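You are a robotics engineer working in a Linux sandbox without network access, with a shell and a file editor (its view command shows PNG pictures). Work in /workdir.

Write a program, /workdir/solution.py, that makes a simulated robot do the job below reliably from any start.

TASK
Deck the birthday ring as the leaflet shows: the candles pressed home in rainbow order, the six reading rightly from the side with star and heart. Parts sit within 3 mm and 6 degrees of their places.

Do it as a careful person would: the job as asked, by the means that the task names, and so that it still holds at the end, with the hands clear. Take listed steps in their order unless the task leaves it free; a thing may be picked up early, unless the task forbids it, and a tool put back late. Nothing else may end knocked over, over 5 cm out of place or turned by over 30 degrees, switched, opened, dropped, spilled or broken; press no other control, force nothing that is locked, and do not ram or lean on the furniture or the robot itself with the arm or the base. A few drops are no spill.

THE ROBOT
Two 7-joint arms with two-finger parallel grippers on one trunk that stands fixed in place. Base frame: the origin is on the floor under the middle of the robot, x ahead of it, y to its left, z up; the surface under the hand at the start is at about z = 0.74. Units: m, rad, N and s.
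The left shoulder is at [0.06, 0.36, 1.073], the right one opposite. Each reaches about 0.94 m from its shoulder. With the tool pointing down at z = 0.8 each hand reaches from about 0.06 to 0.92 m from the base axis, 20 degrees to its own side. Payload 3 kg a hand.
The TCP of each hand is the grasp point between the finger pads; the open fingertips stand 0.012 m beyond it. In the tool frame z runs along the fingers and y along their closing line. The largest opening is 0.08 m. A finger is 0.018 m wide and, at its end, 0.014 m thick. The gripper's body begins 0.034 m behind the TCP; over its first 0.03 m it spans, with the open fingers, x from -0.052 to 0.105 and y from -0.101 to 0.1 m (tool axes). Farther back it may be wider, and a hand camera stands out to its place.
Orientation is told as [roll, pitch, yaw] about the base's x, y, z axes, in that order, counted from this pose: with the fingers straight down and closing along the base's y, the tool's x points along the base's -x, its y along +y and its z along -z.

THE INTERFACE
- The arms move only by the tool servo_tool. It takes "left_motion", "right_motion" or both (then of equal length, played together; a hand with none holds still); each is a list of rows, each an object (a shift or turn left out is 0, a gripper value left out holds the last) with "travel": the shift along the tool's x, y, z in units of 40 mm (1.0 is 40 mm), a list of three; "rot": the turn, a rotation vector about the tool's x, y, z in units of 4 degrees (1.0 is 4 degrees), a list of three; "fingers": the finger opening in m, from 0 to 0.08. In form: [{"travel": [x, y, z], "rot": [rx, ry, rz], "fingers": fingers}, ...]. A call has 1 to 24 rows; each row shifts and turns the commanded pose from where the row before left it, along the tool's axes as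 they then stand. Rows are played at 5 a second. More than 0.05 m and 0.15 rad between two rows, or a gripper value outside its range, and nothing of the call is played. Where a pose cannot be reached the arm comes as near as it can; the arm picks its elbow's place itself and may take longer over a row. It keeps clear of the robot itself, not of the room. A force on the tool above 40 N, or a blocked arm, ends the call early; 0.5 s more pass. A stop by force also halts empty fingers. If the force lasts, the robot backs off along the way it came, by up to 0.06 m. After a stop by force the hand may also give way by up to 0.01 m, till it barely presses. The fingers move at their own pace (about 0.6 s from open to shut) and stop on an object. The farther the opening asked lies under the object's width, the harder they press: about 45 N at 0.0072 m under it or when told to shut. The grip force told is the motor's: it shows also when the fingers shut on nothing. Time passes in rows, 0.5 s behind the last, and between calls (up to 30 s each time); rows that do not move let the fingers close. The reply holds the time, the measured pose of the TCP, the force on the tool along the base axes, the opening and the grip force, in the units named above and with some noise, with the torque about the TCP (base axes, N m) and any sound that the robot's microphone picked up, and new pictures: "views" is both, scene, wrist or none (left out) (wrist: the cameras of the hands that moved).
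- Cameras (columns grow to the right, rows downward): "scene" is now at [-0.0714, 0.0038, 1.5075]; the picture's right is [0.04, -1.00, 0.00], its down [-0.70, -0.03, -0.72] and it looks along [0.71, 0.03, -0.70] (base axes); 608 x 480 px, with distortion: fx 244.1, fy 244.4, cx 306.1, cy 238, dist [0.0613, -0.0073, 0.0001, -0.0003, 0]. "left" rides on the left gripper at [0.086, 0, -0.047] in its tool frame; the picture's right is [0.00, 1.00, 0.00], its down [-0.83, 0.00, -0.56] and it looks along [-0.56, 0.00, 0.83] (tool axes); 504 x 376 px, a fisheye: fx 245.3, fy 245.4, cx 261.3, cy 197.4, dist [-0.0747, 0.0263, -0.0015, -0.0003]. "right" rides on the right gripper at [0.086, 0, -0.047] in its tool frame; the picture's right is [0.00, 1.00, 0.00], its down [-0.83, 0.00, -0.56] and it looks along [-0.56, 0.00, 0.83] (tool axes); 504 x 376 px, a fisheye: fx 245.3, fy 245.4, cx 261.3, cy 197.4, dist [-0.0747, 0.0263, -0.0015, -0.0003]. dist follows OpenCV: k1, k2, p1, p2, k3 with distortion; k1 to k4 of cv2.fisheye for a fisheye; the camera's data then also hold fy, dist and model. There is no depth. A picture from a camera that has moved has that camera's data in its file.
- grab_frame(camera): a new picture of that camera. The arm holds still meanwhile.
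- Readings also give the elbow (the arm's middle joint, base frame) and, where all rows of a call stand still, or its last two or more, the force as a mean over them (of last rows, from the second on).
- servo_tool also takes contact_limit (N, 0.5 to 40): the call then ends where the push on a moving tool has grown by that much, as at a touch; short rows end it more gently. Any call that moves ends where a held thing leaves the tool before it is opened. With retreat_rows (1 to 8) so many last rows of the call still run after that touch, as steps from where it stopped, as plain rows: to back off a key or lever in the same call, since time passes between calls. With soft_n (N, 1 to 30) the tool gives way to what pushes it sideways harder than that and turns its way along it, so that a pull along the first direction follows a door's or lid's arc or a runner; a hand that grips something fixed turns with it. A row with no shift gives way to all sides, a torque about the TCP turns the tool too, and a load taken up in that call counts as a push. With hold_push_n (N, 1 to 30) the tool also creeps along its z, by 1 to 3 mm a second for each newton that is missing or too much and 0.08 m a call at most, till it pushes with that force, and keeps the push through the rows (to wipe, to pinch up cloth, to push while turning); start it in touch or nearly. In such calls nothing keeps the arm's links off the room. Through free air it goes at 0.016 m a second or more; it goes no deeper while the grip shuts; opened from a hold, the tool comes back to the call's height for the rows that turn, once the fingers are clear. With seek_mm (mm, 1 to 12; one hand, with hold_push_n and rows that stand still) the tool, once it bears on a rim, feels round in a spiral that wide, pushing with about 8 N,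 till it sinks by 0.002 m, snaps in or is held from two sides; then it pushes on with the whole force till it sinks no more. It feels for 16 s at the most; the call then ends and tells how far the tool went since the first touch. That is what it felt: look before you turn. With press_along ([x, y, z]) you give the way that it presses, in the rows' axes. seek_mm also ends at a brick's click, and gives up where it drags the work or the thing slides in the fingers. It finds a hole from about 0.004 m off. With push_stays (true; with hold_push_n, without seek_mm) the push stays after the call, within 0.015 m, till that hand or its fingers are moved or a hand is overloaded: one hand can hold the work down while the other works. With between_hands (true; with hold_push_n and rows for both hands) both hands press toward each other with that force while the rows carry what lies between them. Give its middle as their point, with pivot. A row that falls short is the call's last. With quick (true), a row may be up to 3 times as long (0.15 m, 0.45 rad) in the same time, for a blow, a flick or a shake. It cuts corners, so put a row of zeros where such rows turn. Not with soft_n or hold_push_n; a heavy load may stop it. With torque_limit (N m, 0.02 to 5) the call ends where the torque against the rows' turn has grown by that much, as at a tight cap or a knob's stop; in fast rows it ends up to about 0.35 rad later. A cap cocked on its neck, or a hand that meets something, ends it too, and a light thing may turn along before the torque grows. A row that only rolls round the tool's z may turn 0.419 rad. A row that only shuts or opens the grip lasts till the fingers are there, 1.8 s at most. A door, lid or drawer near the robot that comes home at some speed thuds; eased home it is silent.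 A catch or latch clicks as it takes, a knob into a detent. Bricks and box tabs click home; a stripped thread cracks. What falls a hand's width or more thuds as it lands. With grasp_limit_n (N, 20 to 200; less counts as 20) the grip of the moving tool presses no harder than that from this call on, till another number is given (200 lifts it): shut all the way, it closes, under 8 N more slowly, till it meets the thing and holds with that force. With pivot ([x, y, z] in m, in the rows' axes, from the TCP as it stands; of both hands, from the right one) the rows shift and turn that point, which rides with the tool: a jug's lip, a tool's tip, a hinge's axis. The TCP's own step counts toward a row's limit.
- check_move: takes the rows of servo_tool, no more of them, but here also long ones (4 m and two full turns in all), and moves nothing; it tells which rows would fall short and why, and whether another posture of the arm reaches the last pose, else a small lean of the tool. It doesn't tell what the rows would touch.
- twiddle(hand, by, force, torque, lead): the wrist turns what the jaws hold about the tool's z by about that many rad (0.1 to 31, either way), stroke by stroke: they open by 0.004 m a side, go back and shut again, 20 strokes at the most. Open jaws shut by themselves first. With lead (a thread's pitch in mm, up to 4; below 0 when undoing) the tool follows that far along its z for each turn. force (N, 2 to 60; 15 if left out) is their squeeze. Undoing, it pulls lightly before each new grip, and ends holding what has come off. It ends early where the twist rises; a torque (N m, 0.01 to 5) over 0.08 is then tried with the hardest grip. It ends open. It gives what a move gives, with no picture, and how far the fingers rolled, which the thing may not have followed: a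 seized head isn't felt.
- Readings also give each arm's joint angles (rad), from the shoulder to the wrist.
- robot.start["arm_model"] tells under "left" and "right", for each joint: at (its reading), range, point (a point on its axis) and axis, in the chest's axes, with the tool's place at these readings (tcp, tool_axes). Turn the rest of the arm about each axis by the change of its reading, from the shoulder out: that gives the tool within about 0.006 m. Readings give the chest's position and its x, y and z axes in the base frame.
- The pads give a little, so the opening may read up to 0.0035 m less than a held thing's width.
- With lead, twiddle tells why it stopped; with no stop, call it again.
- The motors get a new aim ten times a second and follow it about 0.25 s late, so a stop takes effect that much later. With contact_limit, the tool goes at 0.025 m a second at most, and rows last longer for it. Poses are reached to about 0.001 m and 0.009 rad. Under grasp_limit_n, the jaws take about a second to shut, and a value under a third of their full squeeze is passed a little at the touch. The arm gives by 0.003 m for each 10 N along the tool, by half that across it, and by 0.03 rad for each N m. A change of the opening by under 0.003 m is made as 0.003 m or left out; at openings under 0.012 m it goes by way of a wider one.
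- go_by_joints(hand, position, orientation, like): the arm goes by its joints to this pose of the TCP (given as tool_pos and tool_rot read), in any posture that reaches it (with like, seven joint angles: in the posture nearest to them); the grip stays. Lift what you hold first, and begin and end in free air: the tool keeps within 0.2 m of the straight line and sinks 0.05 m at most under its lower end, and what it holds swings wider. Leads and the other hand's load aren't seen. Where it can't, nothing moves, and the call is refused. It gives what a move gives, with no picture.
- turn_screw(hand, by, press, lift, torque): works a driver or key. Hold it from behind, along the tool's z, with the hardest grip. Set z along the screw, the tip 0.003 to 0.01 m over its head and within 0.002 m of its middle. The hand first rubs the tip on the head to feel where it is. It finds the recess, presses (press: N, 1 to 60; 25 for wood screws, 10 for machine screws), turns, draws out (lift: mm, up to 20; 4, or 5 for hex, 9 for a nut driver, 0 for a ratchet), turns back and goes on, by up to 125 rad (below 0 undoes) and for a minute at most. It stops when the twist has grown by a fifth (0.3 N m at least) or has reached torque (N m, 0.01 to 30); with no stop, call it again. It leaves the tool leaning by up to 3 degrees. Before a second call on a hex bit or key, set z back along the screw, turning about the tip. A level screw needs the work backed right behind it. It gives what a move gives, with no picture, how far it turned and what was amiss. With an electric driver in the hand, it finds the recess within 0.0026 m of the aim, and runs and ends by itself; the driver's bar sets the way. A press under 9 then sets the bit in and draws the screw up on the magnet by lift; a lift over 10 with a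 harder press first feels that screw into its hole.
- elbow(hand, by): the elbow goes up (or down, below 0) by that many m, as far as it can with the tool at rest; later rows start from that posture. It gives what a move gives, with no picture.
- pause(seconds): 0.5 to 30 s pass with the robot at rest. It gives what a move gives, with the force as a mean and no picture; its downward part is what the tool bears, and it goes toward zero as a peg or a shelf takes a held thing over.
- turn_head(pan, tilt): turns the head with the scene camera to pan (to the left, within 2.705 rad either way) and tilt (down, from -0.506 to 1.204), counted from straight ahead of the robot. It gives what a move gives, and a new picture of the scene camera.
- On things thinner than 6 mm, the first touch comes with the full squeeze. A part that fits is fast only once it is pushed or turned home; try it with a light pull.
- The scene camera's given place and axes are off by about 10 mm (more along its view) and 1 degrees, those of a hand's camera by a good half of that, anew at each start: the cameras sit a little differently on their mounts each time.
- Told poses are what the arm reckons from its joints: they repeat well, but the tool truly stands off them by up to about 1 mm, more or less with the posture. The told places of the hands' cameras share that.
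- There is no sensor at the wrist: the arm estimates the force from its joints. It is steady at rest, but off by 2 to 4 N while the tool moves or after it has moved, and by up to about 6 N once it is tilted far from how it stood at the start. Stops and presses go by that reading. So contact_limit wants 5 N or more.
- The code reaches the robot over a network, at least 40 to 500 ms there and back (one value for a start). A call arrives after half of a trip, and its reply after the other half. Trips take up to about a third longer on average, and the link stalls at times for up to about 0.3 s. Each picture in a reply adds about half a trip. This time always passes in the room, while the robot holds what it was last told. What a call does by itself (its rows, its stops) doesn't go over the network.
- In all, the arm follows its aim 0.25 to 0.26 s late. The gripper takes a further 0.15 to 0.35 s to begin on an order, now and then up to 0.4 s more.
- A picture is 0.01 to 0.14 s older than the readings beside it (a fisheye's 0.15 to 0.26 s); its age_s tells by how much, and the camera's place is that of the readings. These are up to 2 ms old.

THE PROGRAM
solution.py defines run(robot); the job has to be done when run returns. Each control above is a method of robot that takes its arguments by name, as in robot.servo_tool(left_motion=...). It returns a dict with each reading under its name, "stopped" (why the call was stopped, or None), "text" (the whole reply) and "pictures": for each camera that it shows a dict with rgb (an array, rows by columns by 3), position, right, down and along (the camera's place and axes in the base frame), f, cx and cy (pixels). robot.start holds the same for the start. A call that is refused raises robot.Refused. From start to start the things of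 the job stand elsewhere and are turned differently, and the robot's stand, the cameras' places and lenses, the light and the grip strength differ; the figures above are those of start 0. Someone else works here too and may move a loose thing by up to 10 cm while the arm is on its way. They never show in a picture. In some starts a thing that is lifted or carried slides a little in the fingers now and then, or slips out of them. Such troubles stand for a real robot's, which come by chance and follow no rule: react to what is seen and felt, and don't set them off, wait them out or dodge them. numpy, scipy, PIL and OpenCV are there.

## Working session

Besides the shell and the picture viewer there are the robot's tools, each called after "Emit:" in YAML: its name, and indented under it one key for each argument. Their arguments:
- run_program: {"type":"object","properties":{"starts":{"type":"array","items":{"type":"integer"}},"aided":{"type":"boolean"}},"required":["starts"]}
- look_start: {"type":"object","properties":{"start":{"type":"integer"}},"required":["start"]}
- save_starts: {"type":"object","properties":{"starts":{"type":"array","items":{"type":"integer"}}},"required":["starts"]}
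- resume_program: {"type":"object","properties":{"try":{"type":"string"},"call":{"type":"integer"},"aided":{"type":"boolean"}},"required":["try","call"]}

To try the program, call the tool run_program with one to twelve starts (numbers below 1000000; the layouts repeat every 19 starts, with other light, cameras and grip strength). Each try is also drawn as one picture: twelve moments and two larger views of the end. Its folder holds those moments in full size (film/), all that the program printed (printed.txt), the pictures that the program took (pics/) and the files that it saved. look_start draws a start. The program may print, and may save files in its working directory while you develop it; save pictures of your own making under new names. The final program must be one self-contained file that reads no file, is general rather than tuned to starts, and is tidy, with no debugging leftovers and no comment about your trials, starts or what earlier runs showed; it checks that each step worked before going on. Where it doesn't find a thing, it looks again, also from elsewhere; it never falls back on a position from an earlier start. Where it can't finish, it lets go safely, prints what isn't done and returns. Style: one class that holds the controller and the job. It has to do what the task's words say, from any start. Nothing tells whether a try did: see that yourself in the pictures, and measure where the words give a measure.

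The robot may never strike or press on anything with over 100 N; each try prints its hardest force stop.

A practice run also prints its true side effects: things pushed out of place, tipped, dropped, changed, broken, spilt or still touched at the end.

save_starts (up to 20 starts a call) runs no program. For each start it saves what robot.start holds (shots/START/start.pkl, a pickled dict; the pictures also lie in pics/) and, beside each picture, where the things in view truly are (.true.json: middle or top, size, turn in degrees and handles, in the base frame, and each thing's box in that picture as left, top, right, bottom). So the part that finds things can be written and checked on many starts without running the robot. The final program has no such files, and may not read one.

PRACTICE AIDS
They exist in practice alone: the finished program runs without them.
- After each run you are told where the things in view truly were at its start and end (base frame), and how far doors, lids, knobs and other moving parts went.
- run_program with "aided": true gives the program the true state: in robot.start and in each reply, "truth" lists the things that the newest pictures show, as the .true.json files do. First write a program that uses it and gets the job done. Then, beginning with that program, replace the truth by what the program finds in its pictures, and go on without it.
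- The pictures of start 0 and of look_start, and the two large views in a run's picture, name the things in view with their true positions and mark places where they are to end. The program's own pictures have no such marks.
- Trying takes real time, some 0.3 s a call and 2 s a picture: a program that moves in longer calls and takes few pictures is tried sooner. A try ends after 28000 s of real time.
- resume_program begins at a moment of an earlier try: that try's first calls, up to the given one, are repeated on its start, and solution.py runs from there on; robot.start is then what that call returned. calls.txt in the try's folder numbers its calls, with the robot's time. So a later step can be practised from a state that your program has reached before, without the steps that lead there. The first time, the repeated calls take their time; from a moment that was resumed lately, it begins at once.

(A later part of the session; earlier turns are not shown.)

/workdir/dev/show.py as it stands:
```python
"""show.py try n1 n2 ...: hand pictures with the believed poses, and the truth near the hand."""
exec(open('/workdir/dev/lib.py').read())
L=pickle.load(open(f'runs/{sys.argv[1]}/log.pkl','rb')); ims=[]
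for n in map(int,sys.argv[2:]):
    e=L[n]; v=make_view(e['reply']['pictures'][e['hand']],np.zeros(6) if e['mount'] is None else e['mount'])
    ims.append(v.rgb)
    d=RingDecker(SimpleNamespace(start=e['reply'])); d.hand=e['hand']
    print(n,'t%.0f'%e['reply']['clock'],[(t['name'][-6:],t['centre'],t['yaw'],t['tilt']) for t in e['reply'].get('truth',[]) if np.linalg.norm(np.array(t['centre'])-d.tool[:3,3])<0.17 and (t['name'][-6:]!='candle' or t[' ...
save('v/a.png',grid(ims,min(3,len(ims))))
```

Emit:
run_program:
  starts: [12,13,15,16,17,18]
  aided: true

```text
start 12: the program ran to its end; ended at 564 s after 282 calls; force stops 0; side effects: none; picture: runs/021_start12/film.png
truly, at the start (base frame, m): birthday ring middle [0.579, -0.106, 0.753], turned 169.0 degrees; number six middle [0.624, 0.153, 0.801], turned -36.0 degrees; wooden star middle [0.595, 0.113, 0.785], turned -36.0 degrees; wooden heart middle [0.654, 0.194, 0.783], turned -36.0 degrees; birthday candle middle [0.736, -0.358, 0.797], turned -97.0 degrees; birthday candle middle [0.67, -0.4, 0.797], turned -97.0 degrees; birthday candle middle [0.683, -0.3, 0.797], turned -97.0 degrees; birthday candle middle [0.73, -0.407, 0.797], turned -97.0 degrees; birthday candle middle [0.677, -0.35, 0.797], turned -97.0 degrees; birthday candle middle [0.742, -0.308, 0.797], turned -97.0 degrees; figure holder middle [0.624, 0.153, 0.753], turned -126.0 degrees; candle block middle [0.706, -0.354, 0.754], turned -97.0 degrees
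truly, at the end (base frame, m): birthday ring middle [0.579, -0.106, 0.753], turned 169.0 degrees; number six middle [0.559, -0.204, 0.801], turned 169.0 degrees; wooden star middle [0.506, 0.144, 0.744], turned 174.0 degrees; wooden heart middle [0.563, -0.008, 0.783], turned -11.0 degrees; birthday candle middle [0.673, -0.074, 0.798], turned 41.0 degrees; birthday candle middle [0.672, -0.142, 0.798], turned 11.0 degrees; birthday candle middle [0.627, -0.194, 0.798], turned -65.0 degrees; birthday candle middle [0.501, -0.169, 0.798], turned -123.0 degrees; birthday candle middle [0.479, -0.104, 0.798], turned -179.0 degrees; birthday candle middle [0.503, -0.04, 0.798], turned -124.0 degrees; raisin box middle [0.53, 0.82, 0.749], turned -10.0 degrees
! transfer yellow t177
! transfer blue t238
! approach blue t284
! approach blue t294
! transfer blue t310
! transfer star t546
Stopped: found no way to set the star.
Not at its place: star.
cpu 39 s

start 13: the program ran to its end; ended at 699 s after 311 calls; force stops 0; side effects: none; picture: runs/021_start13/film.png
truly, at the start (base frame, m): birthday ring middle [0.65, 0.002, 0.753], turned -97.0 degrees; number six middle [0.718, 0.332, 0.801], turned -40.0 degrees; wooden star middle [0.686, 0.293, 0.785], turned -40.0 degrees; wooden heart middle [0.75, 0.371, 0.783], turned -40.0 degrees; birthday candle middle [0.67, -0.262, 0.797], turned -84.0 degrees; birthday candle middle [0.616, -0.318, 0.797], turned -84.0 degrees; birthday candle middle [0.606, -0.219, 0.797], turned -84.0 degrees; birthday candle middle [0.676, -0.312, 0.797], turned -84.0 degrees; birthday candle middle [0.611, -0.268, 0.797], turned -84.0 degrees; birthday candle middle [0.665, -0.212, 0.797], turned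 -84.0 degrees; candle block middle [0.641, -0.265, 0.754], turned -84.0 degrees; figure holder middle [0.718, 0.332, 0.753], turned -130.0 degrees; leaflet middle [0.961, 0.096, 0.873], turned -86.0 degrees
truly, at the end (base frame, m): birthday ring middle [0.649, 0.002, 0.753], turned -97.0 degrees; number six middle [0.748, -0.01, 0.801], turned -97.0 degrees; wooden star middle [0.56, 0.047, 0.785], turned -97.0 degrees; wooden heart middle [0.55, 0.5, 0.744], turned 22.0 degrees; birthday candle middle [0.61, 0.094, 0.798], turned -75.0 degrees; birthday candle middle [0.678, 0.097, 0.798], turned -73.0 degrees; birthday candle middle [0.733, 0.057, 0.798], turned -136.0 degrees; birthday candle middle [0.718, -0.071, 0.798], turned 47.0 degrees; birthday candle middle [0.655, -0.098, 0.798], turned -77.0 degrees; birthday candle middle [0.59, -0.078, 0.798], turned -149.0 degrees
! transfer six t118
! transfer green t160
! transfer orange t336
! transfer purple t417
! transfer heart t544
! transfer heart t568
! transfer heart t601
! approach heart t637
! approach heart t637
! transfer heart t641
Stopped: found no way to set the heart.
Not at its place: heart.
cpu 33 s

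start 15: the program ran to its end; ended at 1234 s after 549 calls; force stops 0; side effects: none; picture: runs/021_start15/film.png
truly, at the start (base frame, m): birthday ring middle [0.643, 0.002, 0.753], turned -162.0 degrees; number six middle [0.726, 0.337, 0.801], turned -12.0 degrees; wooden star middle [0.715, 0.288, 0.785], turned -12.0 degrees; wooden heart middle [0.737, 0.386, 0.783], turned -12.0 degrees; birthday candle middle [0.773, -0.256, 0.797], turned -68.0 degrees; birthday candle middle [0.736, -0.325, 0.797], turned -68.0 degrees; birthday candle middle [0.698, -0.233, 0.797], turned -68.0 degrees; birthday candle middle [0.792, -0.302, 0.797], turned -68.0 degrees; birthday candle middle [0.717, -0.279, 0.797], turned -68.0 degrees; birthday candle middle [0.754, -0.21, 0.797], turned -68.0 degrees; figure holder middle [0.726, 0.337, 0.753], turned -102.0 degrees; candle block middle [0.745, -0.268, 0.754], turned -68.0 degrees; leaflet middle [0.946, 0.079, 0.873], turned -96.0 degrees
truly, at the end (base frame, m): birthday ring middle [0.642, 0.001, 0.753], turned -162.0 degrees; number six middle [0.674, -0.094, 0.801], turned -162.0 degrees; wooden star middle [0.715, 0.286, 0.786], turned -12.0 degrees; wooden heart middle [0.737, 0.386, 0.783], turned -12.0 degrees; birthday candle middle [0.772, -0.251, 0.798], turned -67.0 degrees; birthday candle middle [0.377, 0.068, 0.748], turned -46.0 degrees; birthday candle middle [0.728, -0.051, 0.798], turned 41.0 degrees; birthday candle middle [0.606, -0.092, 0.798], turned -149.0 degrees; birthday candle middle [0.554, -0.047, 0.798], turned -43.0 degrees; birthday candle middle [0.754, -0.21, 0.797], turned -68.0 degrees
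! transfer six t96
! transfer green t244
! transfer blue t356
! transfer blue t371
! transfer blue t422
! transfer orange t523
! transfer orange t579
! transfer orange t624
! transfer orange t668
! transfer orange t714
! transfer orange t759
! transfer orange t778
! transfer orange t825
! transfer orange t856
! transfer orange t904
! transfer orange t932
! approach orange t984
! approach orange t995
! transfer orange t1010
! approach orange t1062
! approach orange t1072
! transfer orange t1087
! transfer orange t1111
! transfer orange t1135
! approach orange t1187
! approach orange t1197
! transfer orange t1216
Stopped: found no way to set the orange.
Not at its place: orange, purple, red, heart, star.
cpu 110 s

start 16: the program ran to its end; ended at 601 s after 390 calls; force stops 0; side effects: none; picture: runs/021_start16/film.png
truly, at the start (base frame, m): birthday ring middle [0.673, 0.076, 0.753], turned -167.0 degrees; number six middle [0.6, 0.364, 0.801], turned -28.0 degrees; wooden star middle [0.577, 0.32, 0.785], turned -28.0 degrees; wooden heart middle [0.624, 0.408, 0.783], turned -28.0 degrees; birthday candle middle [0.787, -0.204, 0.797], turned -119.0 degrees; birthday candle middle [0.71, -0.219, 0.797], turned -119.0 degrees; birthday candle middle [0.758, -0.131, 0.797], turned -119.0 degrees; birthday candle middle [0.762, -0.248, 0.797], turned -119.0 degrees; birthday candle middle [0.734, -0.175, 0.797], turned -119.0 degrees; birthday candle middle [0.811, -0.16, 0.797], turned -119.0 degrees; figure holder middle [0.601, 0.364, 0.753], turned -118.0 degrees; candle block middle [0.76, -0.189, 0.754], turned -119.0 degrees
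truly, at the end (base frame, m): birthday ring middle [0.673, 0.076, 0.753], turned -167.0 degrees; number six middle [0.633, -0.08, 0.744], turned 88.0 degrees; wooden star middle [0.569, 0.318, 0.785], turned -35.0 degrees; wooden heart middle [0.625, 0.4, 0.783], turned -35.0 degrees; birthday candle middle [0.787, -0.204, 0.797], turned -119.0 degrees; birthday candle middle [0.71, -0.219, 0.797], turned -119.0 degrees; birthday candle middle [0.758, -0.131, 0.797], turned -119.0 degrees; birthday candle middle [0.762, -0.248, 0.797], turned -119.0 degrees; birthday candle middle [0.734, -0.175, 0.797], turned -119.0 degrees; birthday candle middle [0.811, -0.16, 0.797], turned -119.0 degrees; figure holder middle [0.597, 0.359, 0.753], turned -125.0 degrees
! transfer six t92
! lower  t220
! lower  t316
! transfer six t333
! lower  t459
! transfer six t572
Stopped: found no way to set the six.
Not at its place: six, green, yellow, blue, orange, purple, red, heart, star.
cpu 32 s

start 17: the program ran to its end; ended at 212 s after 102 calls; force stops 0; side effects: none; picture: runs/021_start17/film.png
truly, at the start (base frame, m): birthday ring middle [0.601, -0.065, 0.753], turned -106.0 degrees; number six middle [0.678, 0.225, 0.801], turned -29.0 degrees; wooden star middle [0.654, 0.182, 0.785], turned -29.0 degrees; wooden heart middle [0.703, 0.269, 0.783], turned -29.0 degrees; birthday candle middle [0.66, -0.394, 0.797], turned -116.0 degrees; birthday candle middle [0.584, -0.412, 0.797], turned -116.0 degrees; birthday candle middle [0.628, -0.323, 0.797], turned -116.0 degrees; birthday candle middle [0.638, -0.439, 0.797], turned -116.0 degrees; birthday candle middle [0.606, -0.368, 0.797], turned -116.0 degrees; birthday candle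 middle [0.682, -0.349, 0.797], turned -116.0 degrees; figure holder middle [0.678, 0.225, 0.753], turned -119.0 degrees; leaflet middle [0.905, -0.005, 0.873], turned -93.0 degrees; candle block middle [0.633, -0.381, 0.754], turned -116.0 degrees
truly, at the end (base frame, m): birthday ring middle [0.601, -0.066, 0.753], turned -106.0 degrees; number six middle [0.697, -0.093, 0.801], turned -106.0 degrees; wooden star middle [0.654, 0.182, 0.785], turned -29.0 degrees; wooden heart middle [0.703, 0.269, 0.783], turned -29.0 degrees; birthday candle middle [0.66, -0.394, 0.797], turned -115.0 degrees; birthday candle middle [0.584, -0.412, 0.797], turned -116.0 degrees; birthday candle middle [0.622, -0.365, 0.776], turned 5.0 degrees; birthday candle middle [0.657, -0.148, 0.798], turned -43.0 degrees; birthday candle middle [0.606, -0.368, 0.797], turned -116.0 degrees; birthday candle middle [0.682, -0.349, 0.797], turned -116.0 degrees; card game middle [0.34, 0.8, 0.749], turned 4.0 degrees; raisin box middle [0.48, 0.82, 0.749], turned -10.0 degrees; candle block middle [0.633, -0.381, 0.754], turned -116.0 degrees
! transfer six t90
! transfer yellow t194
Stopped: found no way to set the yellow.
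Not at its place: yellow, blue, orange, purple, red, heart, star.
cpu 20 s

start 18: the program ran to its end; ended at 501 s after 267 calls; force stops 0; side effects: none; picture: runs/021_start18/film.png
truly, at the start (base frame, m): birthday ring middle [0.631, 0.065, 0.753], turned 124.0 degrees; number six middle [0.694, 0.362, 0.801], turned 23.0 degrees; wooden star middle [0.714, 0.316, 0.785], turned 23.0 degrees; wooden heart middle [0.674, 0.408, 0.783], turned 23.0 degrees; birthday candle middle [0.815, -0.204, 0.797], turned -87.0 degrees; birthday candle middle [0.758, -0.257, 0.797], turned -87.0 degrees; birthday candle middle [0.752, -0.157, 0.797], turned -87.0 degrees; birthday candle middle [0.818, -0.254, 0.797], turned -87.0 degrees; birthday candle middle [0.755, -0.207, 0.797], turned -87.0 degrees; birthday candle middle [0.812, -0.154, 0.797], turned -87.0 degrees; figure holder middle [0.694, 0.362, 0.753], turned -67.0 degrees; leaflet middle [0.945, 0.133, 0.873], turned -92.0 degrees
truly, at the end (base frame, m): birthday ring middle [0.631, 0.065, 0.753], turned 124.0 degrees; number six middle [0.548, 0.009, 0.801], turned 124.0 degrees; wooden star middle [0.728, 0.089, 0.785], turned -56.0 degrees; wooden heart middle [0.69, 0.145, 0.783], turned -56.0 degrees; birthday candle middle [0.721, 0.02, 0.798], turned -7.0 degrees; birthday candle middle [0.671, -0.027, 0.798], turned -95.0 degrees; birthday candle middle [0.603, -0.031, 0.798], turned -114.0 degrees; birthday candle middle [0.532, 0.076, 0.798], turned -84.0 degrees; birthday candle middle [0.562, 0.137, 0.798], turned -115.0 degrees; birthday candle middle [0.625, 0.164, 0.798], turned -145.0 degrees
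! transfer orange t226
! transfer orange t275
! transfer star t480
The ring is decked.
cpu 28 s
```

```bash
cd /workdir && python3 dev/summ.py '021*' | cut -c1-600; cat > dev/tr.sh <<'E'
# tr.sh try t0 t1 [fits]: the trace between two robot times
awk -v a=$2 -v b=$3 -v f=$4 '{ if (match($0,/ t[0-9]+ /)) t=substr($0,RSTART+2,RLENGTH-3)+0; if (t>=a && t<=b && (f || $1!="fit")) print }' /workdir/runs/$1/trace.txt | sed "s/F\[[^]]*, \([^],]*\)\]/Fz\1/; s/the commanded pose is now the measured one//; s/{'contact_limit': \([0-9]*\)}/c\1/; s/  */ /g" | cut -c1-${W:-170}
E
sh dev/tr.sh 021_start12 236 312
```

```text
021_start12 six:r1 gre:r1* yel:r0INJB! yel:r1* blu:r0INJB! blu:r1B! blu:r1* ora:r1* pur:r1* red:r1* hea:l1 sta:l0INJB! NOPLAN:star
021_start13 ?six six:l1! gre:r0INJB! gre:r1* yel:l1* blu:r1* ora:r0DROPINJB! ora:r1* pur:r0INJB! pur:r1* red:r1* hea:l0INJB! hea:l0! hea:l0>None! hea:l0DROPTHUDB! NOPLAN:heart sta:l1 NOPLAN:heart
021_start15 six:l0INJB! six:l1>heartLLL six:r1 gre:r0INJB! gre:r1* yel:r1* blu:r0INJB! blu:r0! blu:r1>NoneB! blu:l1* ora:r0INJB! ora:r1>NoneB! ora:r1>NoneB! ora:r1>NoneB! ora:r1>NoneB! ora:r1>NoneB! ora:r0! ora:r1>NoneB! ora:r0>None! ora:r1>NoneB! ora:l0! ora:l1B! ora:l1B! ora:l0! ora:l0! ora:l1B!
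021_start16 six:l0INJB! six:l29B! ?six six:l28THUDLLL! NOPLAN:six
021_start17 six:l0INJB! six:l1 gre:r1* yel:r0INJB! NOPLAN:yellow
021_start18 six:l1 gre:r1* yel:r1* blu:r1* ora:r0INJB! ora:r1>NoneB! ora:r1* pur:r1* red:r1* hea:l1 ?star sta:l1! ?yellow
 ~3 r <673.3 -353.7 886.0 y-149.6 l1.2> Fz-1.5 w0.0320 t238 
 ~1 r <673.4 -353.7 886.0 y-149.6 l1.2> Fz-1.5 w0.0320 t238 
 set_down blue -> None
 pick blue -> False
transfer blue -> False
FIND [blue] [[0.673, -0.354, 0.886],[0.676, -0.348, 0.751]]
 ~13 r <642.3 -329.3 960.4 y140.3 l0.5> Fz-0.1 w0.0801 t242 
 ~1 r <642.2 -329.1 960.3 y140.5 l0.5> Fz0.6 w0.0801 t243 pic39 
 ~12 r <643.5 -379.1 960.3 y-139.0 l0.4> Fz0.9 w0.0801 t246 
 ~1 r <643.2 -379.2 960.3 y-139.1 l0.4> Fz0.8 w0.0801 t247 pic40 
 locate red 1 True <736.2 -357.4 750.2 y-0.0 l0.1>
 locate orange 1 True <669.8 -399.2 750.2 y0.0 l0.1>
 locate purple 1 True <742.9 -307.7 750.1 y-0.0 l0.1>
 locate blue 1 False None
 locate blue 6 True <678.1 -354.4 774.5 y84.7 l89.2>
find -> None
plan blue -> plan(right blue 7.2 <-9.9 0.0 72.1 y-180.0 l60.0>)
plan orange -> plan(right orange 0.2 <0.0 0.0 72.0 y180.0 l0.0>)
TRANSFER blue plan(right blue 7.2 <-9.9 0.0 72.1 y-180.0 l60.0>)
 PICK blue plan(right blue 7.2 <-9.9 0.0 72.1 y-180.0 l60.0>)
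 ~14 r <685.2 -282.8 879.3 y-95.5 l29.3> Fz-1.9 w0.0318 t254 
 ~1 r <685.3 -283.2 879.4 y-95.5 l29.2> Fz-1.6 w0.0318 t255 pic41 
 locate blue 1 True <677.4 -354.2 776.6 y-95.7 l90.0>
 ~1 r <684.4 -282.2 878.9 y-95.7 l30.1> Fz-0.8 w0.0318 t256 
 ~19 r <684.8 -283.0 787.1 y-95.7 l30.1> Fz0.5 w0.0318 t261 c8 
 ~3 r <684.7 -283.1 786.9 y-95.7 l30.1> Fz0.6 w0.0138 t262 {'grasp_limit_n': 200} 
 ~1 r <684.7 -283.2 786.9 y-95.7 l30.1> Fz0.7 w0.0138 t263 pic42 
 ~12 r <684.4 -282.5 960.2 y-95.7 l30.0> Fz-1.1 w0.0138 t266 
 ~1 r <684.5 -282.5 960.0 y-95.7 l30.1> Fz-1.2 w0.0138 t267 pic43 
 held <57.0 0.7 45.0 y180.0 l60.2> moved 0.0004719
 pick blue -> True
 APPROACH blue plan(right blue 7.2 <-9.9 0.0 72.1 y-180.0 l60.0>)
 ~30 r <489.5 -100.3 960.8 y19.1 l60.2> Fz0.2 w0.0138 t275 
 ~1 r <489.5 -100.0 960.7 y19.1 l60.2> Fz0.8 w0.0138 t276 pic44 
 held <55.6 0.8 46.4 y-180.0 l59.6> moved 0.001961
 aim blue -> None
 ~1 r <489.3 -100.0 959.6 y19.9 l59.5> Fz0.9 w0.0138 t278 
 ~1 r <489.2 -100.3 959.7 y19.9 l59.5> Fz0.9 w0.0138 t279 pic45 
 held <55.5 0.4 46.5 y-180.0 l59.4> moved 0.0004409
 aim blue -> None
 ~2 r <490.3 -100.3 959.8 y19.4 l59.5> Fz-0.4 w0.0138 t280 
 ~1 r <490.2 -100.3 959.8 y19.4 l59.5> Fz-0.4 w0.0138 t281 pic46 
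 held <55.7 0.9 46.4 y-180.0 l59.5> moved 0.0005459
 aim blue -> None
 ~2 r <489.5 -100.2 960.5 y19.4 l59.5> Fz-1.2 w0.0138 t283 
 ~1 r <489.5 -100.2 960.5 y19.4 l59.5> Fz-1.2 w0.0138 t284 pic47 
 held <55.3 0.5 46.8 y-180.0 l59.2> moved 0.0006096
 aim blue -> None
 approach blue -> False
 APPROACH blue plan(right blue 7.2 <-9.9 0.0 72.1 y-180.0 l60.0>)
 ~1 r <490.3 -100.4 959.6 y19.9 l59.5> Fz2.3 w0.0138 t285 
 ~1 r <490.3 -100.5 959.5 y19.9 l59.5> Fz2.3 w0.0138 t286 pic48 
 held <55.4 0.4 46.7 y-180.0 l59.2> moved 0.0001394
 aim blue -> None
 ~2 r <489.5 -100.2 960.0 y20.2 l59.3> Fz1.0 w0.0138 t288 
 ~1 r <489.5 -100.3 960.1 y20.1 l59.3> Fz1.1 w0.0138 t289 pic49 
 held <55.6 0.5 46.6 y-180.0 l59.3> moved 0.0002244
 aim blue -> None
 ~1 r <489.5 -100.1 960.1 y19.5 l59.1> Fz-0.7 w0.0138 t290 
 ~1 r <489.5 -100.1 960.1 y19.5 l59.1> Fz-0.7 w0.0138 t291 pic50 
 held <55.6 0.8 46.6 y-180.0 l59.2> moved 0.0002771
 aim blue -> None
 ~1 r <489.5 -100.1 960.1 y19.5 l59.1> Fz-0.6 w0.0138 t293 
 ~1 r <489.5 -100.1 960.1 y19.5 l59.1> Fz-0.6 w0.0138 t294 pic51 
 held <55.6 0.8 46.7 y-180.0 l59.1> moved 6.239e-05
 aim blue -> None
 approach blue -> False
 SET_DOWN blue <676.9 -354.4 777.0 y-45.1 l90.2> 0.032
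 ~34 r <683.8 -283.2 827.1 y-95.3 l30.8> Fz1.6 w0.0138 t302 
 LOWER 
 ~2 r <683.9 -283.4 809.1 y-95.2 l30.8> Fz0.0 w0.0138 t303 
 ~10 r <683.7 -283.2 791.7 y-95.2 l30.7> Fz0.9 w0.0138 t306 c8 
 lower -> True
 ~3 r <683.7 -283.3 791.7 y-95.2 l30.7> Fz1.0 w0.0318 t308 
 ~6 r <683.6 -282.9 880.0 y-95.2 l30.7> Fz0.3 w0.0318 t310 
 set_down blue -> None
transfer blue -> False
FIND [blue] [[0.684, -0.283, 0.88],[0.677, -0.354, 0.777]]
```

```bash
cd /workdir && sh dev/tr.sh 021_start13 540 660
```

```text
 ~3 l <750.5 369.1 873.3 y140.5 l2.0> Fz0.7 w0.0000 t540 
 ~1 l <750.5 369.1 873.3 y140.5 l2.0> Fz0.7 w0.0000 t541 pic74 
 held <-0.1 -0.2 54.6 y0.0 l0.2> moved None
 SET_DOWN heart <749.4 371.0 750.3 y140.5 l0.3> 0.032
 ~3 l <750.5 369.1 873.3 y140.5 l2.0> Fz0.7 w0.0318 t543 
 ~1 l <750.6 369.2 876.9 y140.5 l2.0> Fz0.1 w0.0318 t544 
 set_down heart -> None
 pick heart -> False
transfer heart -> False
FIND [heart] [[0.751, 0.369, 0.877],[0.749, 0.371, 0.75]]
 ~15 l <720.5 342.8 960.5 y-138.9 l0.3> Fz-1.1 w0.0794 t548 
 ~1 l <720.6 342.9 960.0 y-138.9 l0.0> Fz-1.6 w0.0794 t550 pic75 
 ~12 l <719.7 394.5 960.4 y140.5 l0.1> Fz-0.7 w0.0794 t553 
 ~1 l <719.6 394.7 960.3 y140.7 l0.1> Fz-0.7 w0.0794 t554 pic76 
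 locate star 1 True <685.9 293.6 750.1 y140.6 l0.1>
 locate heart 1 False None
 locate heart 6 True <621.2 477.4 728.2 y-94.8 l49.1>
find -> None
plan heart -> plan(left heart 3.1 <9.9 9.1 66.7 y-0.0 l15.0>)
plan star -> plan(left star 0.1 <0.0 0.0 56.0 y-0.0 l0.0>)
TRANSFER heart plan(left heart 3.1 <9.9 9.1 66.7 y-0.0 l15.0>)
 PICK heart plan(left heart 3.1 <9.9 9.1 66.7 y-0.0 l15.0>)
 ~30 l <589.3 504.7 894.6 y-84.9 l39.1> Fz-0.5 w0.0315 t564 
 ~1 l <589.3 504.6 894.6 y-84.9 l39.1> Fz-0.9 w0.0315 t565 pic77 
 locate heart 1 False <621.2 477.4 728.2 y-94.8 l49.1>
 ~3 l <589.3 504.6 894.6 y-84.9 l39.1> Fz-0.9 w0.0315 t567 
 ~1 l <589.4 504.6 895.6 y-84.9 l39.0> Fz-1.2 w0.0315 t568 
 pick heart -> False
transfer heart -> False
FIND [heart] [[0.589, 0.505, 0.896],[0.621, 0.477, 0.728]]
 ~16 l <566.6 471.2 959.8 y-124.6 l0.3> Fz0.5 w0.0801 t572 
 ~1 l <566.9 471.2 959.7 y-124.5 l0.2> Fz0.5 w0.0801 t573 pic78 
 ~13 l <553.3 521.5 960.1 y154.7 l0.2> Fz0.0 w0.0801 t577 
 ~1 l <553.3 521.3 959.9 y154.9 l0.3> Fz0.0 w0.0801 t578 pic79 
 locate heart 1 False None
 locate heart 6 False None
 ~13 l <596.3 445.8 960.7 y-127.9 l0.0> Fz1.5 w0.0801 t584 
 ~1 l <596.4 445.9 960.8 y-128.1 l0.0> Fz1.6 w0.0801 t585 pic80 
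 ~12 l <585.6 496.9 958.9 y151.8 l0.3> Fz-1.6 w0.0801 t589 
 ~1 l <585.6 496.9 958.9 y151.9 l0.3> Fz-1.7 w0.0801 t590 pic81 
 locate star 1 True <686.2 294.0 750.2 y140.1 l0.1>
 locate heart 1 False None
 locate heart 6 True <559.0 507.2 774.9 y87.5 l113.7>
find -> None
plan heart -> plan(left None 10.0 <-6.8 13.6 1.3 y-90.0 l82.5>)
plan star -> plan(left star 0.1 <0.0 0.0 56.0 y-0.0 l0.0>)
TRANSFER heart plan(left None 10.0 <-6.8 13.6 1.3 y-90.0 l82.5>)
 PICK heart plan(left None 10.0 <-6.8 13.6 1.3 y-90.0 l82.5>)
 ~12 l <565.9 505.0 892.0 y169.5 l30.1> Fz-0.7 w0.0434 t597 
 ~1 l <565.9 505.0 892.1 y169.5 l30.1> Fz-0.6 w0.0434 t598 pic82 
 locate heart 1 False <559.0 507.2 774.9 y87.5 l113.7>
 ~3 l <565.9 505.0 892.1 y169.5 l30.1> Fz-0.6 w0.0434 t600 
 ~1 l <565.9 505.0 892.1 y169.5 l30.1> Fz-0.6 w0.0434 t601 
 pick heart -> False
transfer heart -> False
FIND [heart] [[0.566, 0.505, 0.892],[0.559, 0.507, 0.775]]
 ~15 l <544.0 472.0 961.0 y-123.9 l0.1> Fz-0.4 w0.0794 t605 
 ~1 l <544.1 472.3 960.5 y-124.0 l0.2> Fz-0.7 w0.0794 t606 pic83 
 ~12 l <529.6 521.4 960.8 y155.6 l0.2> Fz-2.6 w0.0794 t610 
 ~1 l <529.6 521.2 960.7 y155.8 l0.2> Fz-2.5 w0.0794 t611 pic84 
 locate heart 1 False None
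 locate heart 6 True <619.2 471.2 732.7 y138.6 l46.5>
find -> None
plan heart -> plan(left heart 2.1 <-9.3 0.1 63.8 y-0.0 l15.0>)
plan star -> plan(left star 0.1 <0.0 0.0 56.0 y-0.0 l0.0>)
TRANSFER heart plan(left heart 2.1 <-9.3 0.1 63.8 y-0.0 l15.0>)
 PICK heart plan(left heart 2.1 <-9.3 0.1 63.8 y-0.0 l15.0>)
 ~10 l <589.7 498.2 885.9 y138.4 l31.4> Fz0.0 w0.0347 t616 
 ~1 l <589.3 498.9 886.1 y138.5 l31.4> Fz0.1 w0.0315 t617 pic85 
 locate heart 1 True <622.6 468.1 734.6 y139.1 l44.6>
 ~1 l <595.0 493.6 883.6 y138.8 l29.5> Fz-0.5 w0.0315 t618 
 ~1 l <594.0 493.2 882.3 y138.5 l29.8> Fz-1.4 w0.0315 t619 
 ~20 l <594.3 495.0 785.8 y138.9 l29.8> Fz0.9 w0.0315 t624 c8 
 ~1 l <593.9 493.0 786.3 y138.9 l29.0> Fz0.5 w0.0315 t625 
 ~3 l <594.1 493.1 786.4 y138.9 l29.0> Fz0.7 w0.0073 t628 {'grasp_limit_n': 20} 
 ~1 l <594.1 493.1 786.4 y138.9 l29.0> Fz0.7 w0.0073 t629 pic86 
 ~12 l <592.9 493.2 960.2 y138.9 l29.0> Fz-1.7 w0.0073 t633 
 ~1 l <592.8 493.1 960.9 y138.9 l29.0> Fz-1.3 w0.0073 t634 pic87 
 held <-8.1 0.5 63.7 y-0.0 l15.6> moved 0.0008894
 pick heart -> True
 APPROACH heart plan(left heart 2.1 <-9.3 0.1 63.8 y-0.0 l15.0>)
 ~15 l <583.1 376.1 961.1 y126.3 l19.1> Fz-1.2 w0.0000 t636 stopped in row 4 (left hand): the held thing left the tool; ['heard: thud']
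 ~1 l <583.3 376.1 960.8 y126.3 l19.1> Fz-1.1 w0.0000 t637 pic88 
 held <-8.1 0.5 63.7 y-0.0 l15.6> moved None
 aim heart -> None
 approach heart -> False
 APPROACH heart plan(left heart 2.1 <-9.3 0.1 63.8 y-0.0 l15.0>)
 approach heart -> False
 SET_DOWN heart <621.9 467.2 734.6 y139.2 l44.6> 0.032
 ~3 l <583.3 376.1 960.8 y126.3 l19.1> Fz-1.2 w0.0318 t640 
 ~1 l <583.3 376.1 960.8 y126.3 l19.1> Fz-1.2 w0.0318 t641 
 set_down heart -> None
transfer heart -> False
FIND [heart] [[0.583, 0.376, 0.961],[0.622, 0.467, 0.735]]
 ~17 l <553.2 349.0 959.5 y-138.1 l0.3> Fz0.5 w0.0801 t645 
 ~1 l <553.3 349.0 959.6 y-138.2 l0.2> Fz0.4 w0.0801 t646 pic89 
 ~13 l <551.4 401.5 960.5 y141.5 l0.2> Fz-0.2 w0.0801 t650 
 ~1 l <551.2 401.2 960.3 y141.7 l0.2> Fz0.0 w0.0801 t651 pic90 
 locate heart 1 True <604.4 95.7 750.0 y107.9 l0.0>
find -> None
plan heart -> plan( inf )
plan star -> plan(left star 0.1 <0.0 0.0 56.0 y-0.0 l0.0>)
TRANSFER star plan(left star 0.1 <0.0 0.0 56.0 y-0.0 l0.0>)
 PICK star plan(left star 0.1 <0.0 0.0 56.0 y-0.0 l0.0>)
 ~8 l <686.8 294.0 874.5 y139.9 l0.3> Fz0.7 w0.0350 t655 
 ~1 l <686.8 294.0 874.6 y139.9 l0.4> Fz0.7 w0.0318 t656 pic91 
 locate star 1 True <686.0 293.6 750.4 y139.7 l0.1>
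 ~1 l <685.9 294.2 876.2 y139.9 l0.4> Fz1.5 w0.0318 t657 
```

```bash
cd /workdir && python3 dev/show.py 021_start13 75 76 78 79 83 89 && cp v/a.png v/b.png && python3 dev/show.py 021_start12 39 40 41 44 52 54
```

```text
75 t550 []
76 t554 []
78 t573 []
79 t578 []
83 t606 []
89 t646 []
39 t243 []
40 t247 []
41 t255 [('er six', [0.56, -0.205, 0.801], 169.0, 0), ('candle', [0.682, -0.307, 0.775], -5.0, 90), (' block', [0.706, -0.354, 0.754], -97.0, 0)]
44 t276 []
52 t316 []
54 t328 [('er six', [0.56, -0.205, 0.801], 169.0, 0), ('candle', [0.681, -0.308, 0.775], -5.0, 90), (' block', [0.706, -0.354, 0.754], -97.0, 0)]
```

View /workdir/v/b.png

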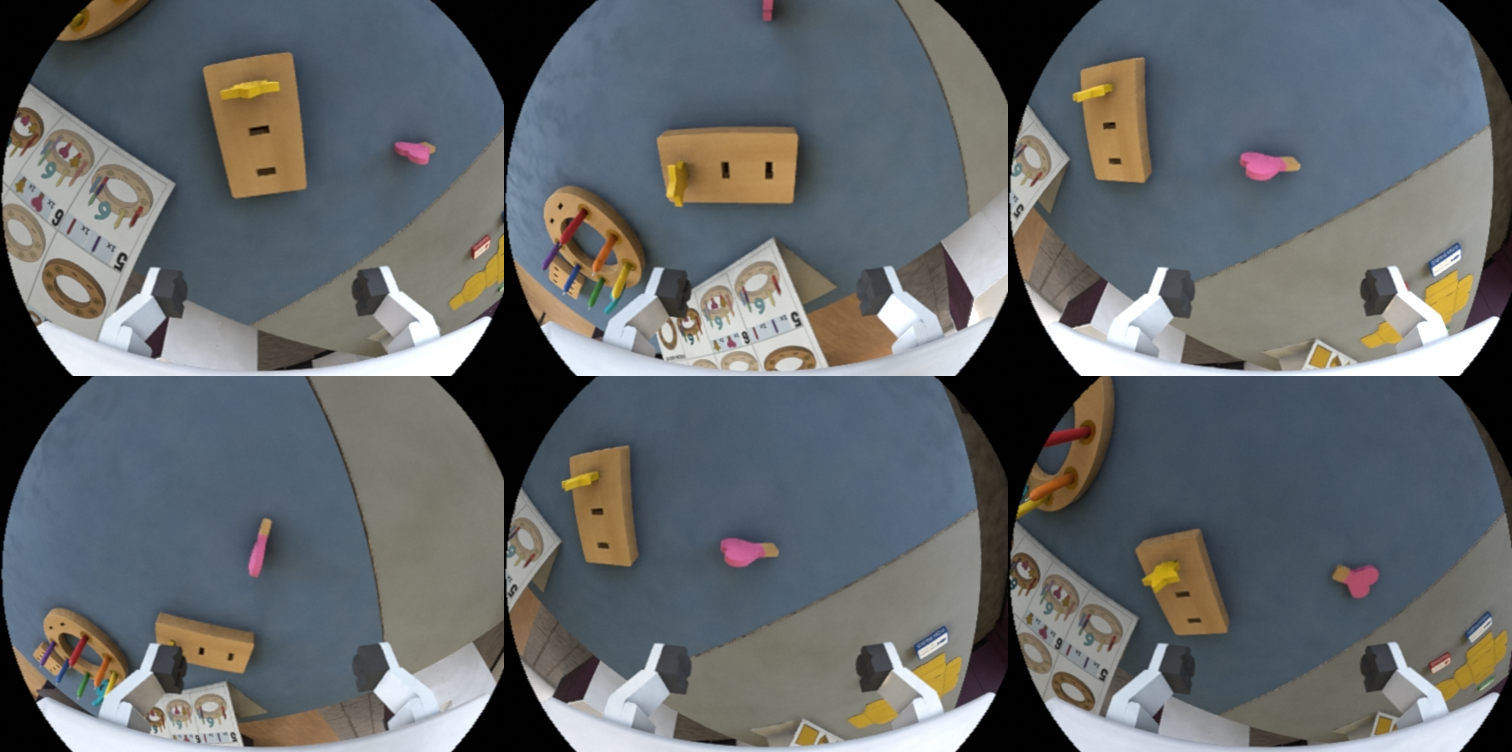

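View /workdir/v/a.png

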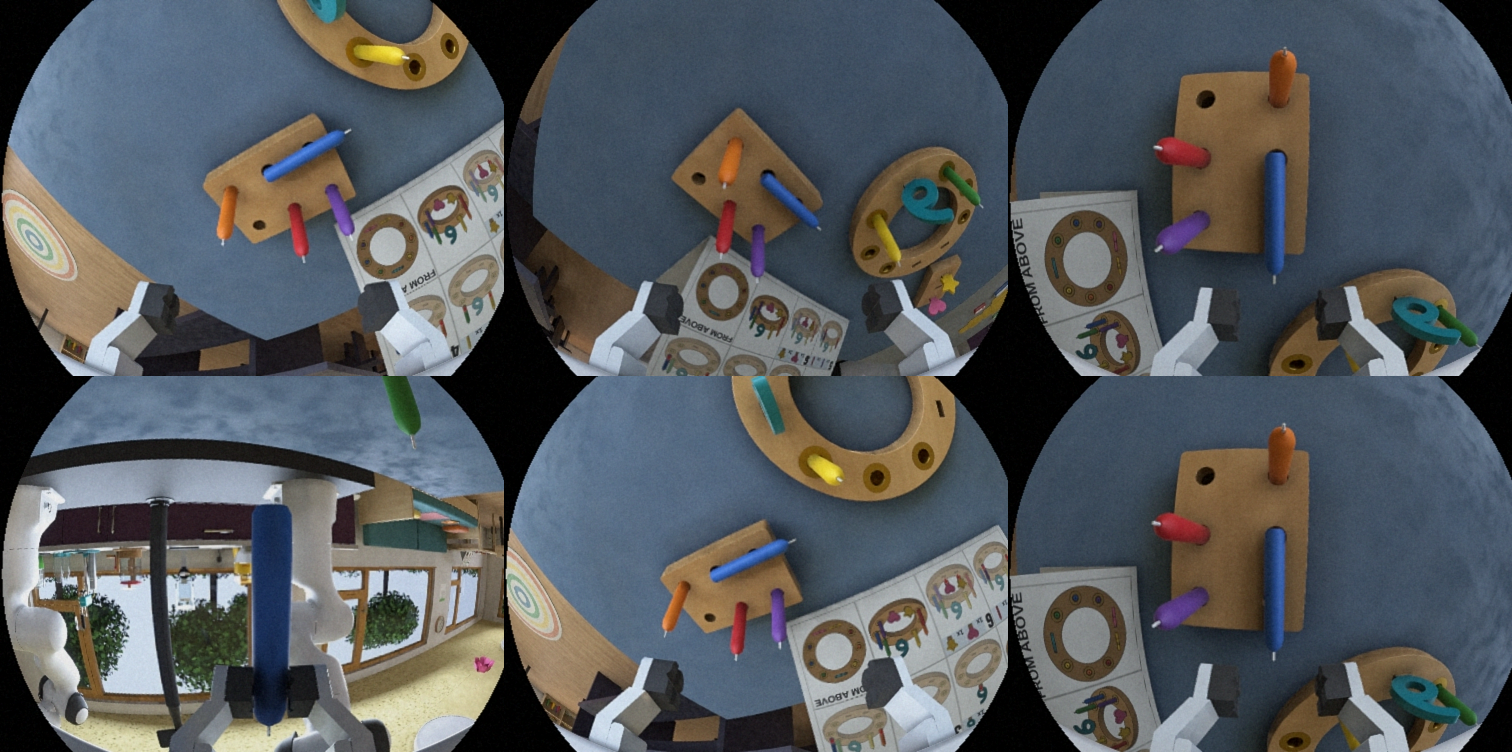

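```bash
cd /workdir && sh dev/tr.sh 021_start15 520 1000 | grep -v "^ ~\|LOWER\|lower\|PICK\|set_down\|^find\|^transfer\|FIND\|locate.* 1 " | cut -c1-120 | head -90
```

```text
 pick orange -> False
 locate orange 6 False None
 locate orange 6 True <491.7 -537.7 746.6 y130.5 l89.8>
plan orange -> plan(right None 8.5 <-6.5 -0.0 72.0 y41.7 l90.0>)
TRANSFER orange plan(right None 8.5 <-6.5 -0.0 72.0 y41.7 l90.0>)
 held <-71.4 -0.9 12.2 y0.0 l90.2> moved None
 SET_DOWN orange <491.3 -538.9 741.4 y-49.5 l90.1> 0.032
 pick orange -> False
 locate orange 6 True <487.7 -541.0 746.8 y130.4 l89.5>
plan orange -> plan(right None 8.5 <-6.6 -0.0 72.1 y-50.2 l90.0>)
TRANSFER orange plan(right None 8.5 <-6.6 -0.0 72.1 y-50.2 l90.0>)
 held <-71.6 -0.2 9.7 y-180.0 l89.8> moved None
 SET_DOWN orange <487.3 -541.4 743.1 y-176.1 l89.9> 0.032
 pick orange -> False
 locate orange 6 True <487.2 -541.5 747.1 y130.1 l89.5>
plan orange -> plan(right None 8.5 <-6.6 0.0 72.1 y17.6 l90.0>)
TRANSFER orange plan(right None 8.5 <-6.6 0.0 72.1 y17.6 l90.0>)
 held <-72.0 -0.7 10.0 y0.1 l90.3> moved None
 SET_DOWN orange <486.6 -542.0 743.5 y147.3 l89.6> 0.032
 pick orange -> False
 locate orange 6 True <488.1 -540.8 747.3 y129.9 l89.1>
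plan orange -> plan(right None 8.5 <-6.6 -0.0 72.1 y-54.2 l90.0>)
TRANSFER orange plan(right None 8.5 <-6.6 -0.0 72.1 y-54.2 l90.0>)
 held <-72.5 -0.9 9.8 y0.1 l90.2> moved None
 SET_DOWN orange <487.4 -541.8 743.0 y94.8 l89.4> 0.032
 pick orange -> False
 locate orange 6 True <486.2 -542.1 747.0 y129.8 l89.1>
plan orange -> plan(right None 8.5 <-6.7 0.0 72.1 y5.0 l90.0>)
TRANSFER orange plan(right None 8.5 <-6.7 0.0 72.1 y5.0 l90.0>)
 held <-71.7 0.3 11.5 y-0.1 l90.3> moved None
 SET_DOWN orange <486.7 -541.7 742.4 y114.0 l89.2> 0.032
 pick orange -> False
 locate orange 6 True <429.1 -470.1 747.0 y129.1 l90.0>
plan orange -> plan(right orange 5.4 <-10.1 -0.0 72.0 y180.0 l45.0>)
TRANSFER orange plan(right orange 5.4 <-10.1 -0.0 72.0 y180.0 l45.0>)
 pick orange -> False
 locate orange 6 True <487.1 -540.8 746.9 y129.1 l89.4>
plan orange -> plan(right None 8.5 <-6.6 0.0 72.1 y40.8 l90.0>)
TRANSFER orange plan(right None 8.5 <-6.6 0.0 72.1 y40.8 l90.0>)
 held <-72.5 -0.2 10.0 y-179.9 l90.0> moved None
 SET_DOWN orange <486.9 -541.7 744.1 y-15.5 l90.2> 0.032
 pick orange -> False
 locate orange 6 True <486.1 -542.8 746.8 y128.6 l89.5>
plan orange -> plan(right None 8.5 <-6.6 -0.0 72.1 y39.1 l90.0>)
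TRANSFER orange plan(right None 8.5 <-6.6 -0.0 72.1 y39.1 l90.0>)
 pick orange -> False
 locate orange 6 True <423.3 -531.4 747.5 y138.6 l89.7>
plan orange -> plan(right None 8.5 <-6.6 -0.0 18.0 y56.3 l90.0>)
TRANSFER orange plan(right None 8.5 <-6.6 -0.0 18.0 y56.3 l90.0>)
 held <-19.3 1.1 9.7 y0.0 l90.2> moved 0.0008556
 pick orange -> True
 SET_DOWN orange <411.8 101.8 747.5 y-135.0 l90.0> 0.032
 locate orange 6 True <411.9 102.2 747.9 y44.8 l90.2>
plan orange -> plan(left orange 5.4 <-10.1 0.0 72.0 y180.0 l45.0>)
TRANSFER orange plan(left orange 5.4 <-10.1 0.0 72.0 y180.0 l45.0>)
 pick orange -> False
 locate orange 6 True <411.2 101.3 747.3 y44.6 l90.0>
plan orange -> plan(left orange 5.3 <-10.1 -0.0 72.0 y-180.0 l45.0>)
TRANSFER orange plan(left orange 5.3 <-10.1 -0.0 72.0 y-180.0 l45.0>)
 held <44.2 1.4 58.8 y180.0 l45.4> moved 0.0007361
 pick orange -> True
 APPROACH orange plan(left orange 5.3 <-10.1 -0.0 72.0 y-180.0 l45.0>)
 held <44.9 1.7 58.4 y180.0 l45.7> moved 0.0009231
 aim orange -> None
 held <45.0 1.8 58.3 y180.0 l45.7> moved 0.0001196
 aim orange -> None
 held <45.3 1.4 58.0 y180.0 l45.8> moved 0.0005321
 aim orange -> None
 held <45.3 1.6 58.1 y180.0 l45.7> moved 0.0001773
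 aim orange -> None
 approach orange -> False
 APPROACH orange plan(left orange 5.3 <-10.1 -0.0 72.0 y-180.0 l45.0>)
 held <45.5 1.5 58.1 y180.0 l45.8> moved 0.0001755
 aim orange -> None
 held <45.5 1.5 58.1 y180.0 l45.8> moved 3.399e-05
 aim orange -> None
 held <45.1 1.8 58.2 y180.0 l45.6> moved 0.00047
 aim orange -> None
 held <45.2 1.7 58.3 y180.0 l45.7> moved 0.0001506
 aim orange -> None
 approach orange -> False
 SET_DOWN orange <411.9 101.3 748.0 y-126.5 l89.2> 0.032
```

```bash
cd /workdir && sh dev/tr.sh 021_start16 90 160 | cut -c1-120 | head -64
```

```text
 ~3 l <596.5 364.7 884.3 y153.8 l1.8> Fz-0.3 w0.0320 t91 
 ~1 l <596.5 364.7 884.3 y153.8 l1.8> Fz-0.1 w0.0320 t92 
 set_down six -> None
 pick six -> False
transfer six -> False
FIND [six] [[0.596, 0.365, 0.884],[0.601, 0.363, 0.751]]
 ~12 l <566.7 338.3 959.4 y-138.9 l0.1> Fz-1.0 w0.0797 t95 
 ~1 l <566.2 338.0 959.4 y-139.1 l0.1> Fz-1.3 w0.0797 t96 pic15 
 ~13 l <566.0 390.8 960.5 y140.1 l0.3> Fz-0.9 w0.0797 t99 
 ~1 l <566.0 390.6 960.4 y140.2 l0.3> Fz-0.9 w0.0797 t100 pic16 
 locate star 1 True <577.7 319.4 750.8 y151.6 l0.1>
 locate heart 1 True <624.9 407.3 750.4 y151.7 l0.0>
 locate six 1 True <612.9 348.5 749.8 y-38.3 l0.1>
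find -> None
plan six -> plan(left six 0.5 <-7.0 0.0 78.0 y180.0 l5.0>)
TRANSFER six plan(left six 0.5 <-7.0 0.0 78.0 y180.0 l5.0>)
 PICK six plan(left six 0.5 <-7.0 0.0 78.0 y180.0 l5.0>)
 ~5 l <608.1 353.5 876.8 y141.6 l4.9> Fz0.7 w0.0448 t103 
 ~1 l <607.4 353.2 876.5 y141.6 l4.9> Fz0.1 w0.0320 t104 pic17 
 locate six 1 True <612.3 349.9 749.8 y-35.5 l0.2>
 ~1 l <607.3 354.3 876.9 y144.8 l4.9> Fz-0.7 w0.0320 t105 
 ~10 l <606.7 354.0 827.6 y144.1 l5.2> Fz-0.2 w0.0320 t107 c8 
 ~3 l <607.1 354.6 828.6 y144.3 l5.0> Fz1.1 w0.0080 t110 {'grasp_limit_n': 20} 
 ~1 l <607.1 354.6 828.6 y144.4 l5.0> Fz1.0 w0.0080 t111 pic18 
 ~4 l <607.1 353.6 848.5 y144.3 l5.0> Fz-1.9 w0.0080 t113 
 ~8 l <606.1 354.3 960.1 y144.3 l4.9> Fz-0.8 w0.0080 t115 
 ~1 l <606.1 354.2 960.5 y144.3 l5.0> Fz-1.3 w0.0080 t116 pic19 
 held <-0.1 -0.2 79.1 y-179.9 l5.0> moved 3.29e-05
 pick six -> True
 APPROACH six plan(left six 0.5 <-7.0 0.0 78.0 y180.0 l5.0>)
 ~20 l <703.0 -21.1 960.5 y13.2 l5.1> Fz-1.1 w0.0080 t121 
 ~1 l <702.9 -20.9 960.2 y13.4 l5.2> Fz-1.2 w0.0080 t122 pic20 
 held <-0.1 -0.4 79.1 y-179.9 l5.0> moved 0.0001694
 aim six -> <702.5 -20.8 849.4 y13.1 l5.0>
 ~3 l <703.3 -21.0 879.7 y12.5 l4.8> Fz1.4 w0.0080 t124 
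 ~7 l <702.2 -19.9 848.6 y13.0 l4.8> Fz-1.5 w0.0080 t126 c8 
 approach six -> True
 LOWER 
 ~1 l <702.2 -19.9 848.8 y13.0 l4.8> Fz-1.7 w0.0080 t126 pic21 
 held <-0.1 -0.2 79.1 y-179.9 l5.0> moved 0.0002294
 aim six -> <702.5 -20.7 849.8 y13.1 l5.0>
 ~1 l <702.2 -20.9 849.4 y13.5 l5.3> Fz-0.8 w0.0080 t127 
 ~10 l <703.3 -21.1 838.5 y13.5 l5.3> Fz-0.7 w0.0080 t130 c8 stopped in row 10 (left hand): the force on the tool change
 ~2 l <702.1 -20.2 849.9 y13.0 l5.2> Fz-1.0 w0.0080 t131 
 ~1 l <702.1 -20.0 849.6 y13.0 l5.3> Fz-0.8 w0.0080 t132 pic22 
 held <-0.1 0.0 79.1 y-179.9 l5.0> moved 0.0001712
 aim six -> <702.5 -20.8 849.6 y13.1 l5.0>
 ~1 l <702.5 -21.4 849.5 y13.0 l4.8> Fz-1.1 w0.0080 t133 
 ~10 l <702.9 -21.2 838.6 y13.0 l4.8> Fz0.7 w0.0080 t136 c8 stopped in row 10 (left hand): the force on the tool changed
 ~2 l <702.9 -20.7 849.4 y13.0 l4.8> Fz-2.6 w0.0080 t137 
 ~1 l <702.8 -20.8 849.3 y13.0 l4.8> Fz-2.6 w0.0080 t138 pic23 
 held <-0.1 -0.1 79.1 y-179.9 l5.0> moved 0.0001333
 aim six -> <702.3 -20.9 849.6 y13.1 l5.0>
 ~1 l <703.6 -20.7 849.4 y13.5 l5.3> Fz-1.9 w0.0080 t139 
 ~10 l <704.0 -20.7 838.6 y13.5 l5.3> Fz1.2 w0.0080 t141 c8 stopped in row 10 (left hand): the force on the tool changed
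 ~2 l <701.7 -20.8 849.3 y13.0 l4.8> Fz-1.1 w0.0080 t142 
 ~1 l <701.7 -20.9 849.4 y13.0 l4.8> Fz-0.6 w0.0080 t143 pic24 
 held <-0.1 -0.2 79.1 y-179.9 l5.0> moved 6.413e-05
 aim six -> <702.3 -21.2 849.7 y13.2 l5.0>
 ~1 l <701.7 -20.9 849.4 y13.0 l4.8> Fz-0.6 w0.0080 t144 
 ~1 l <700.8 -21.8 850.4 y13.1 l5.3> Fz-1.5 w0.0080 t145 
 ~1 l <700.9 -21.8 850.4 y13.0 l5.3> Fz-1.5 w0.0080 t146 
 ~1 l <700.5 -20.9 849.0 y13.5 l4.8> Fz-1.7 w0.0080 t147 
 ~10 l <700.3 -21.4 838.4 y13.5 l4.9> Fz0.7 w0.0080 t149 c8 stopped in row 9 (left hand): the force on the tool changed 
```

```bash
cd /workdir && python3 dev/show.py 021_start16 15 16 17 18 19 21 && cp v/a.png v/b.png; grep -n "pic" runs/021_start15/trace.txt | awk '{for(i=1;i<=NF;i++) if($i ~ /^t[0-9]+$/){t=substr($i,2)+0; if((t>540&&t<570)||(t>895&&t<990)) printf "%s %s; ", $i,$(i+1)}}'
```

```text
15 t96 [('er six', [0.615, 0.353, 0.806], -28.0, 25)]
16 t100 [('er six', [0.615, 0.353, 0.806], -28.0, 25)]
17 t104 [('er six', [0.615, 0.353, 0.806], -28.0, 25), ('n star', [0.577, 0.32, 0.785], -28.0, 0), (' heart', [0.624, 0.408, 0.783], -28.0, 0), ('holder', [0.601, 0.364, 0.753], -118.0, 0)]
18 t111 [('er six', [0.614, 0.351, 0.806], -36.0, 25), ('n star', [0.572, 0.319, 0.785], -33.0, 0), (' heart', [0.625, 0.404, 0.783], -33.0, 0), ('holder', [0.599, 0.361, 0.753], -123.0, 0)]
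19 t116 [('er six', [0.613, 0.35, 0.938], -36.0, 25)]
21 t126 [('y ring', [0.673, 0.076, 0.753], -167.0, 0), ('er six', [0.694, -0.021, 0.826], -167.0, 25)]
t542 pic75; t552 pic76; t563 pic77; t567 pic78; t907 pic115; t912 pic116; t929 pic117; t940 pic118; t945 pic119; t954 pic120; t964 pic121; t969 pic122; t977 pic123; t979 pic124; t982 pic125; t984 pic126; t987 pic127; 
```

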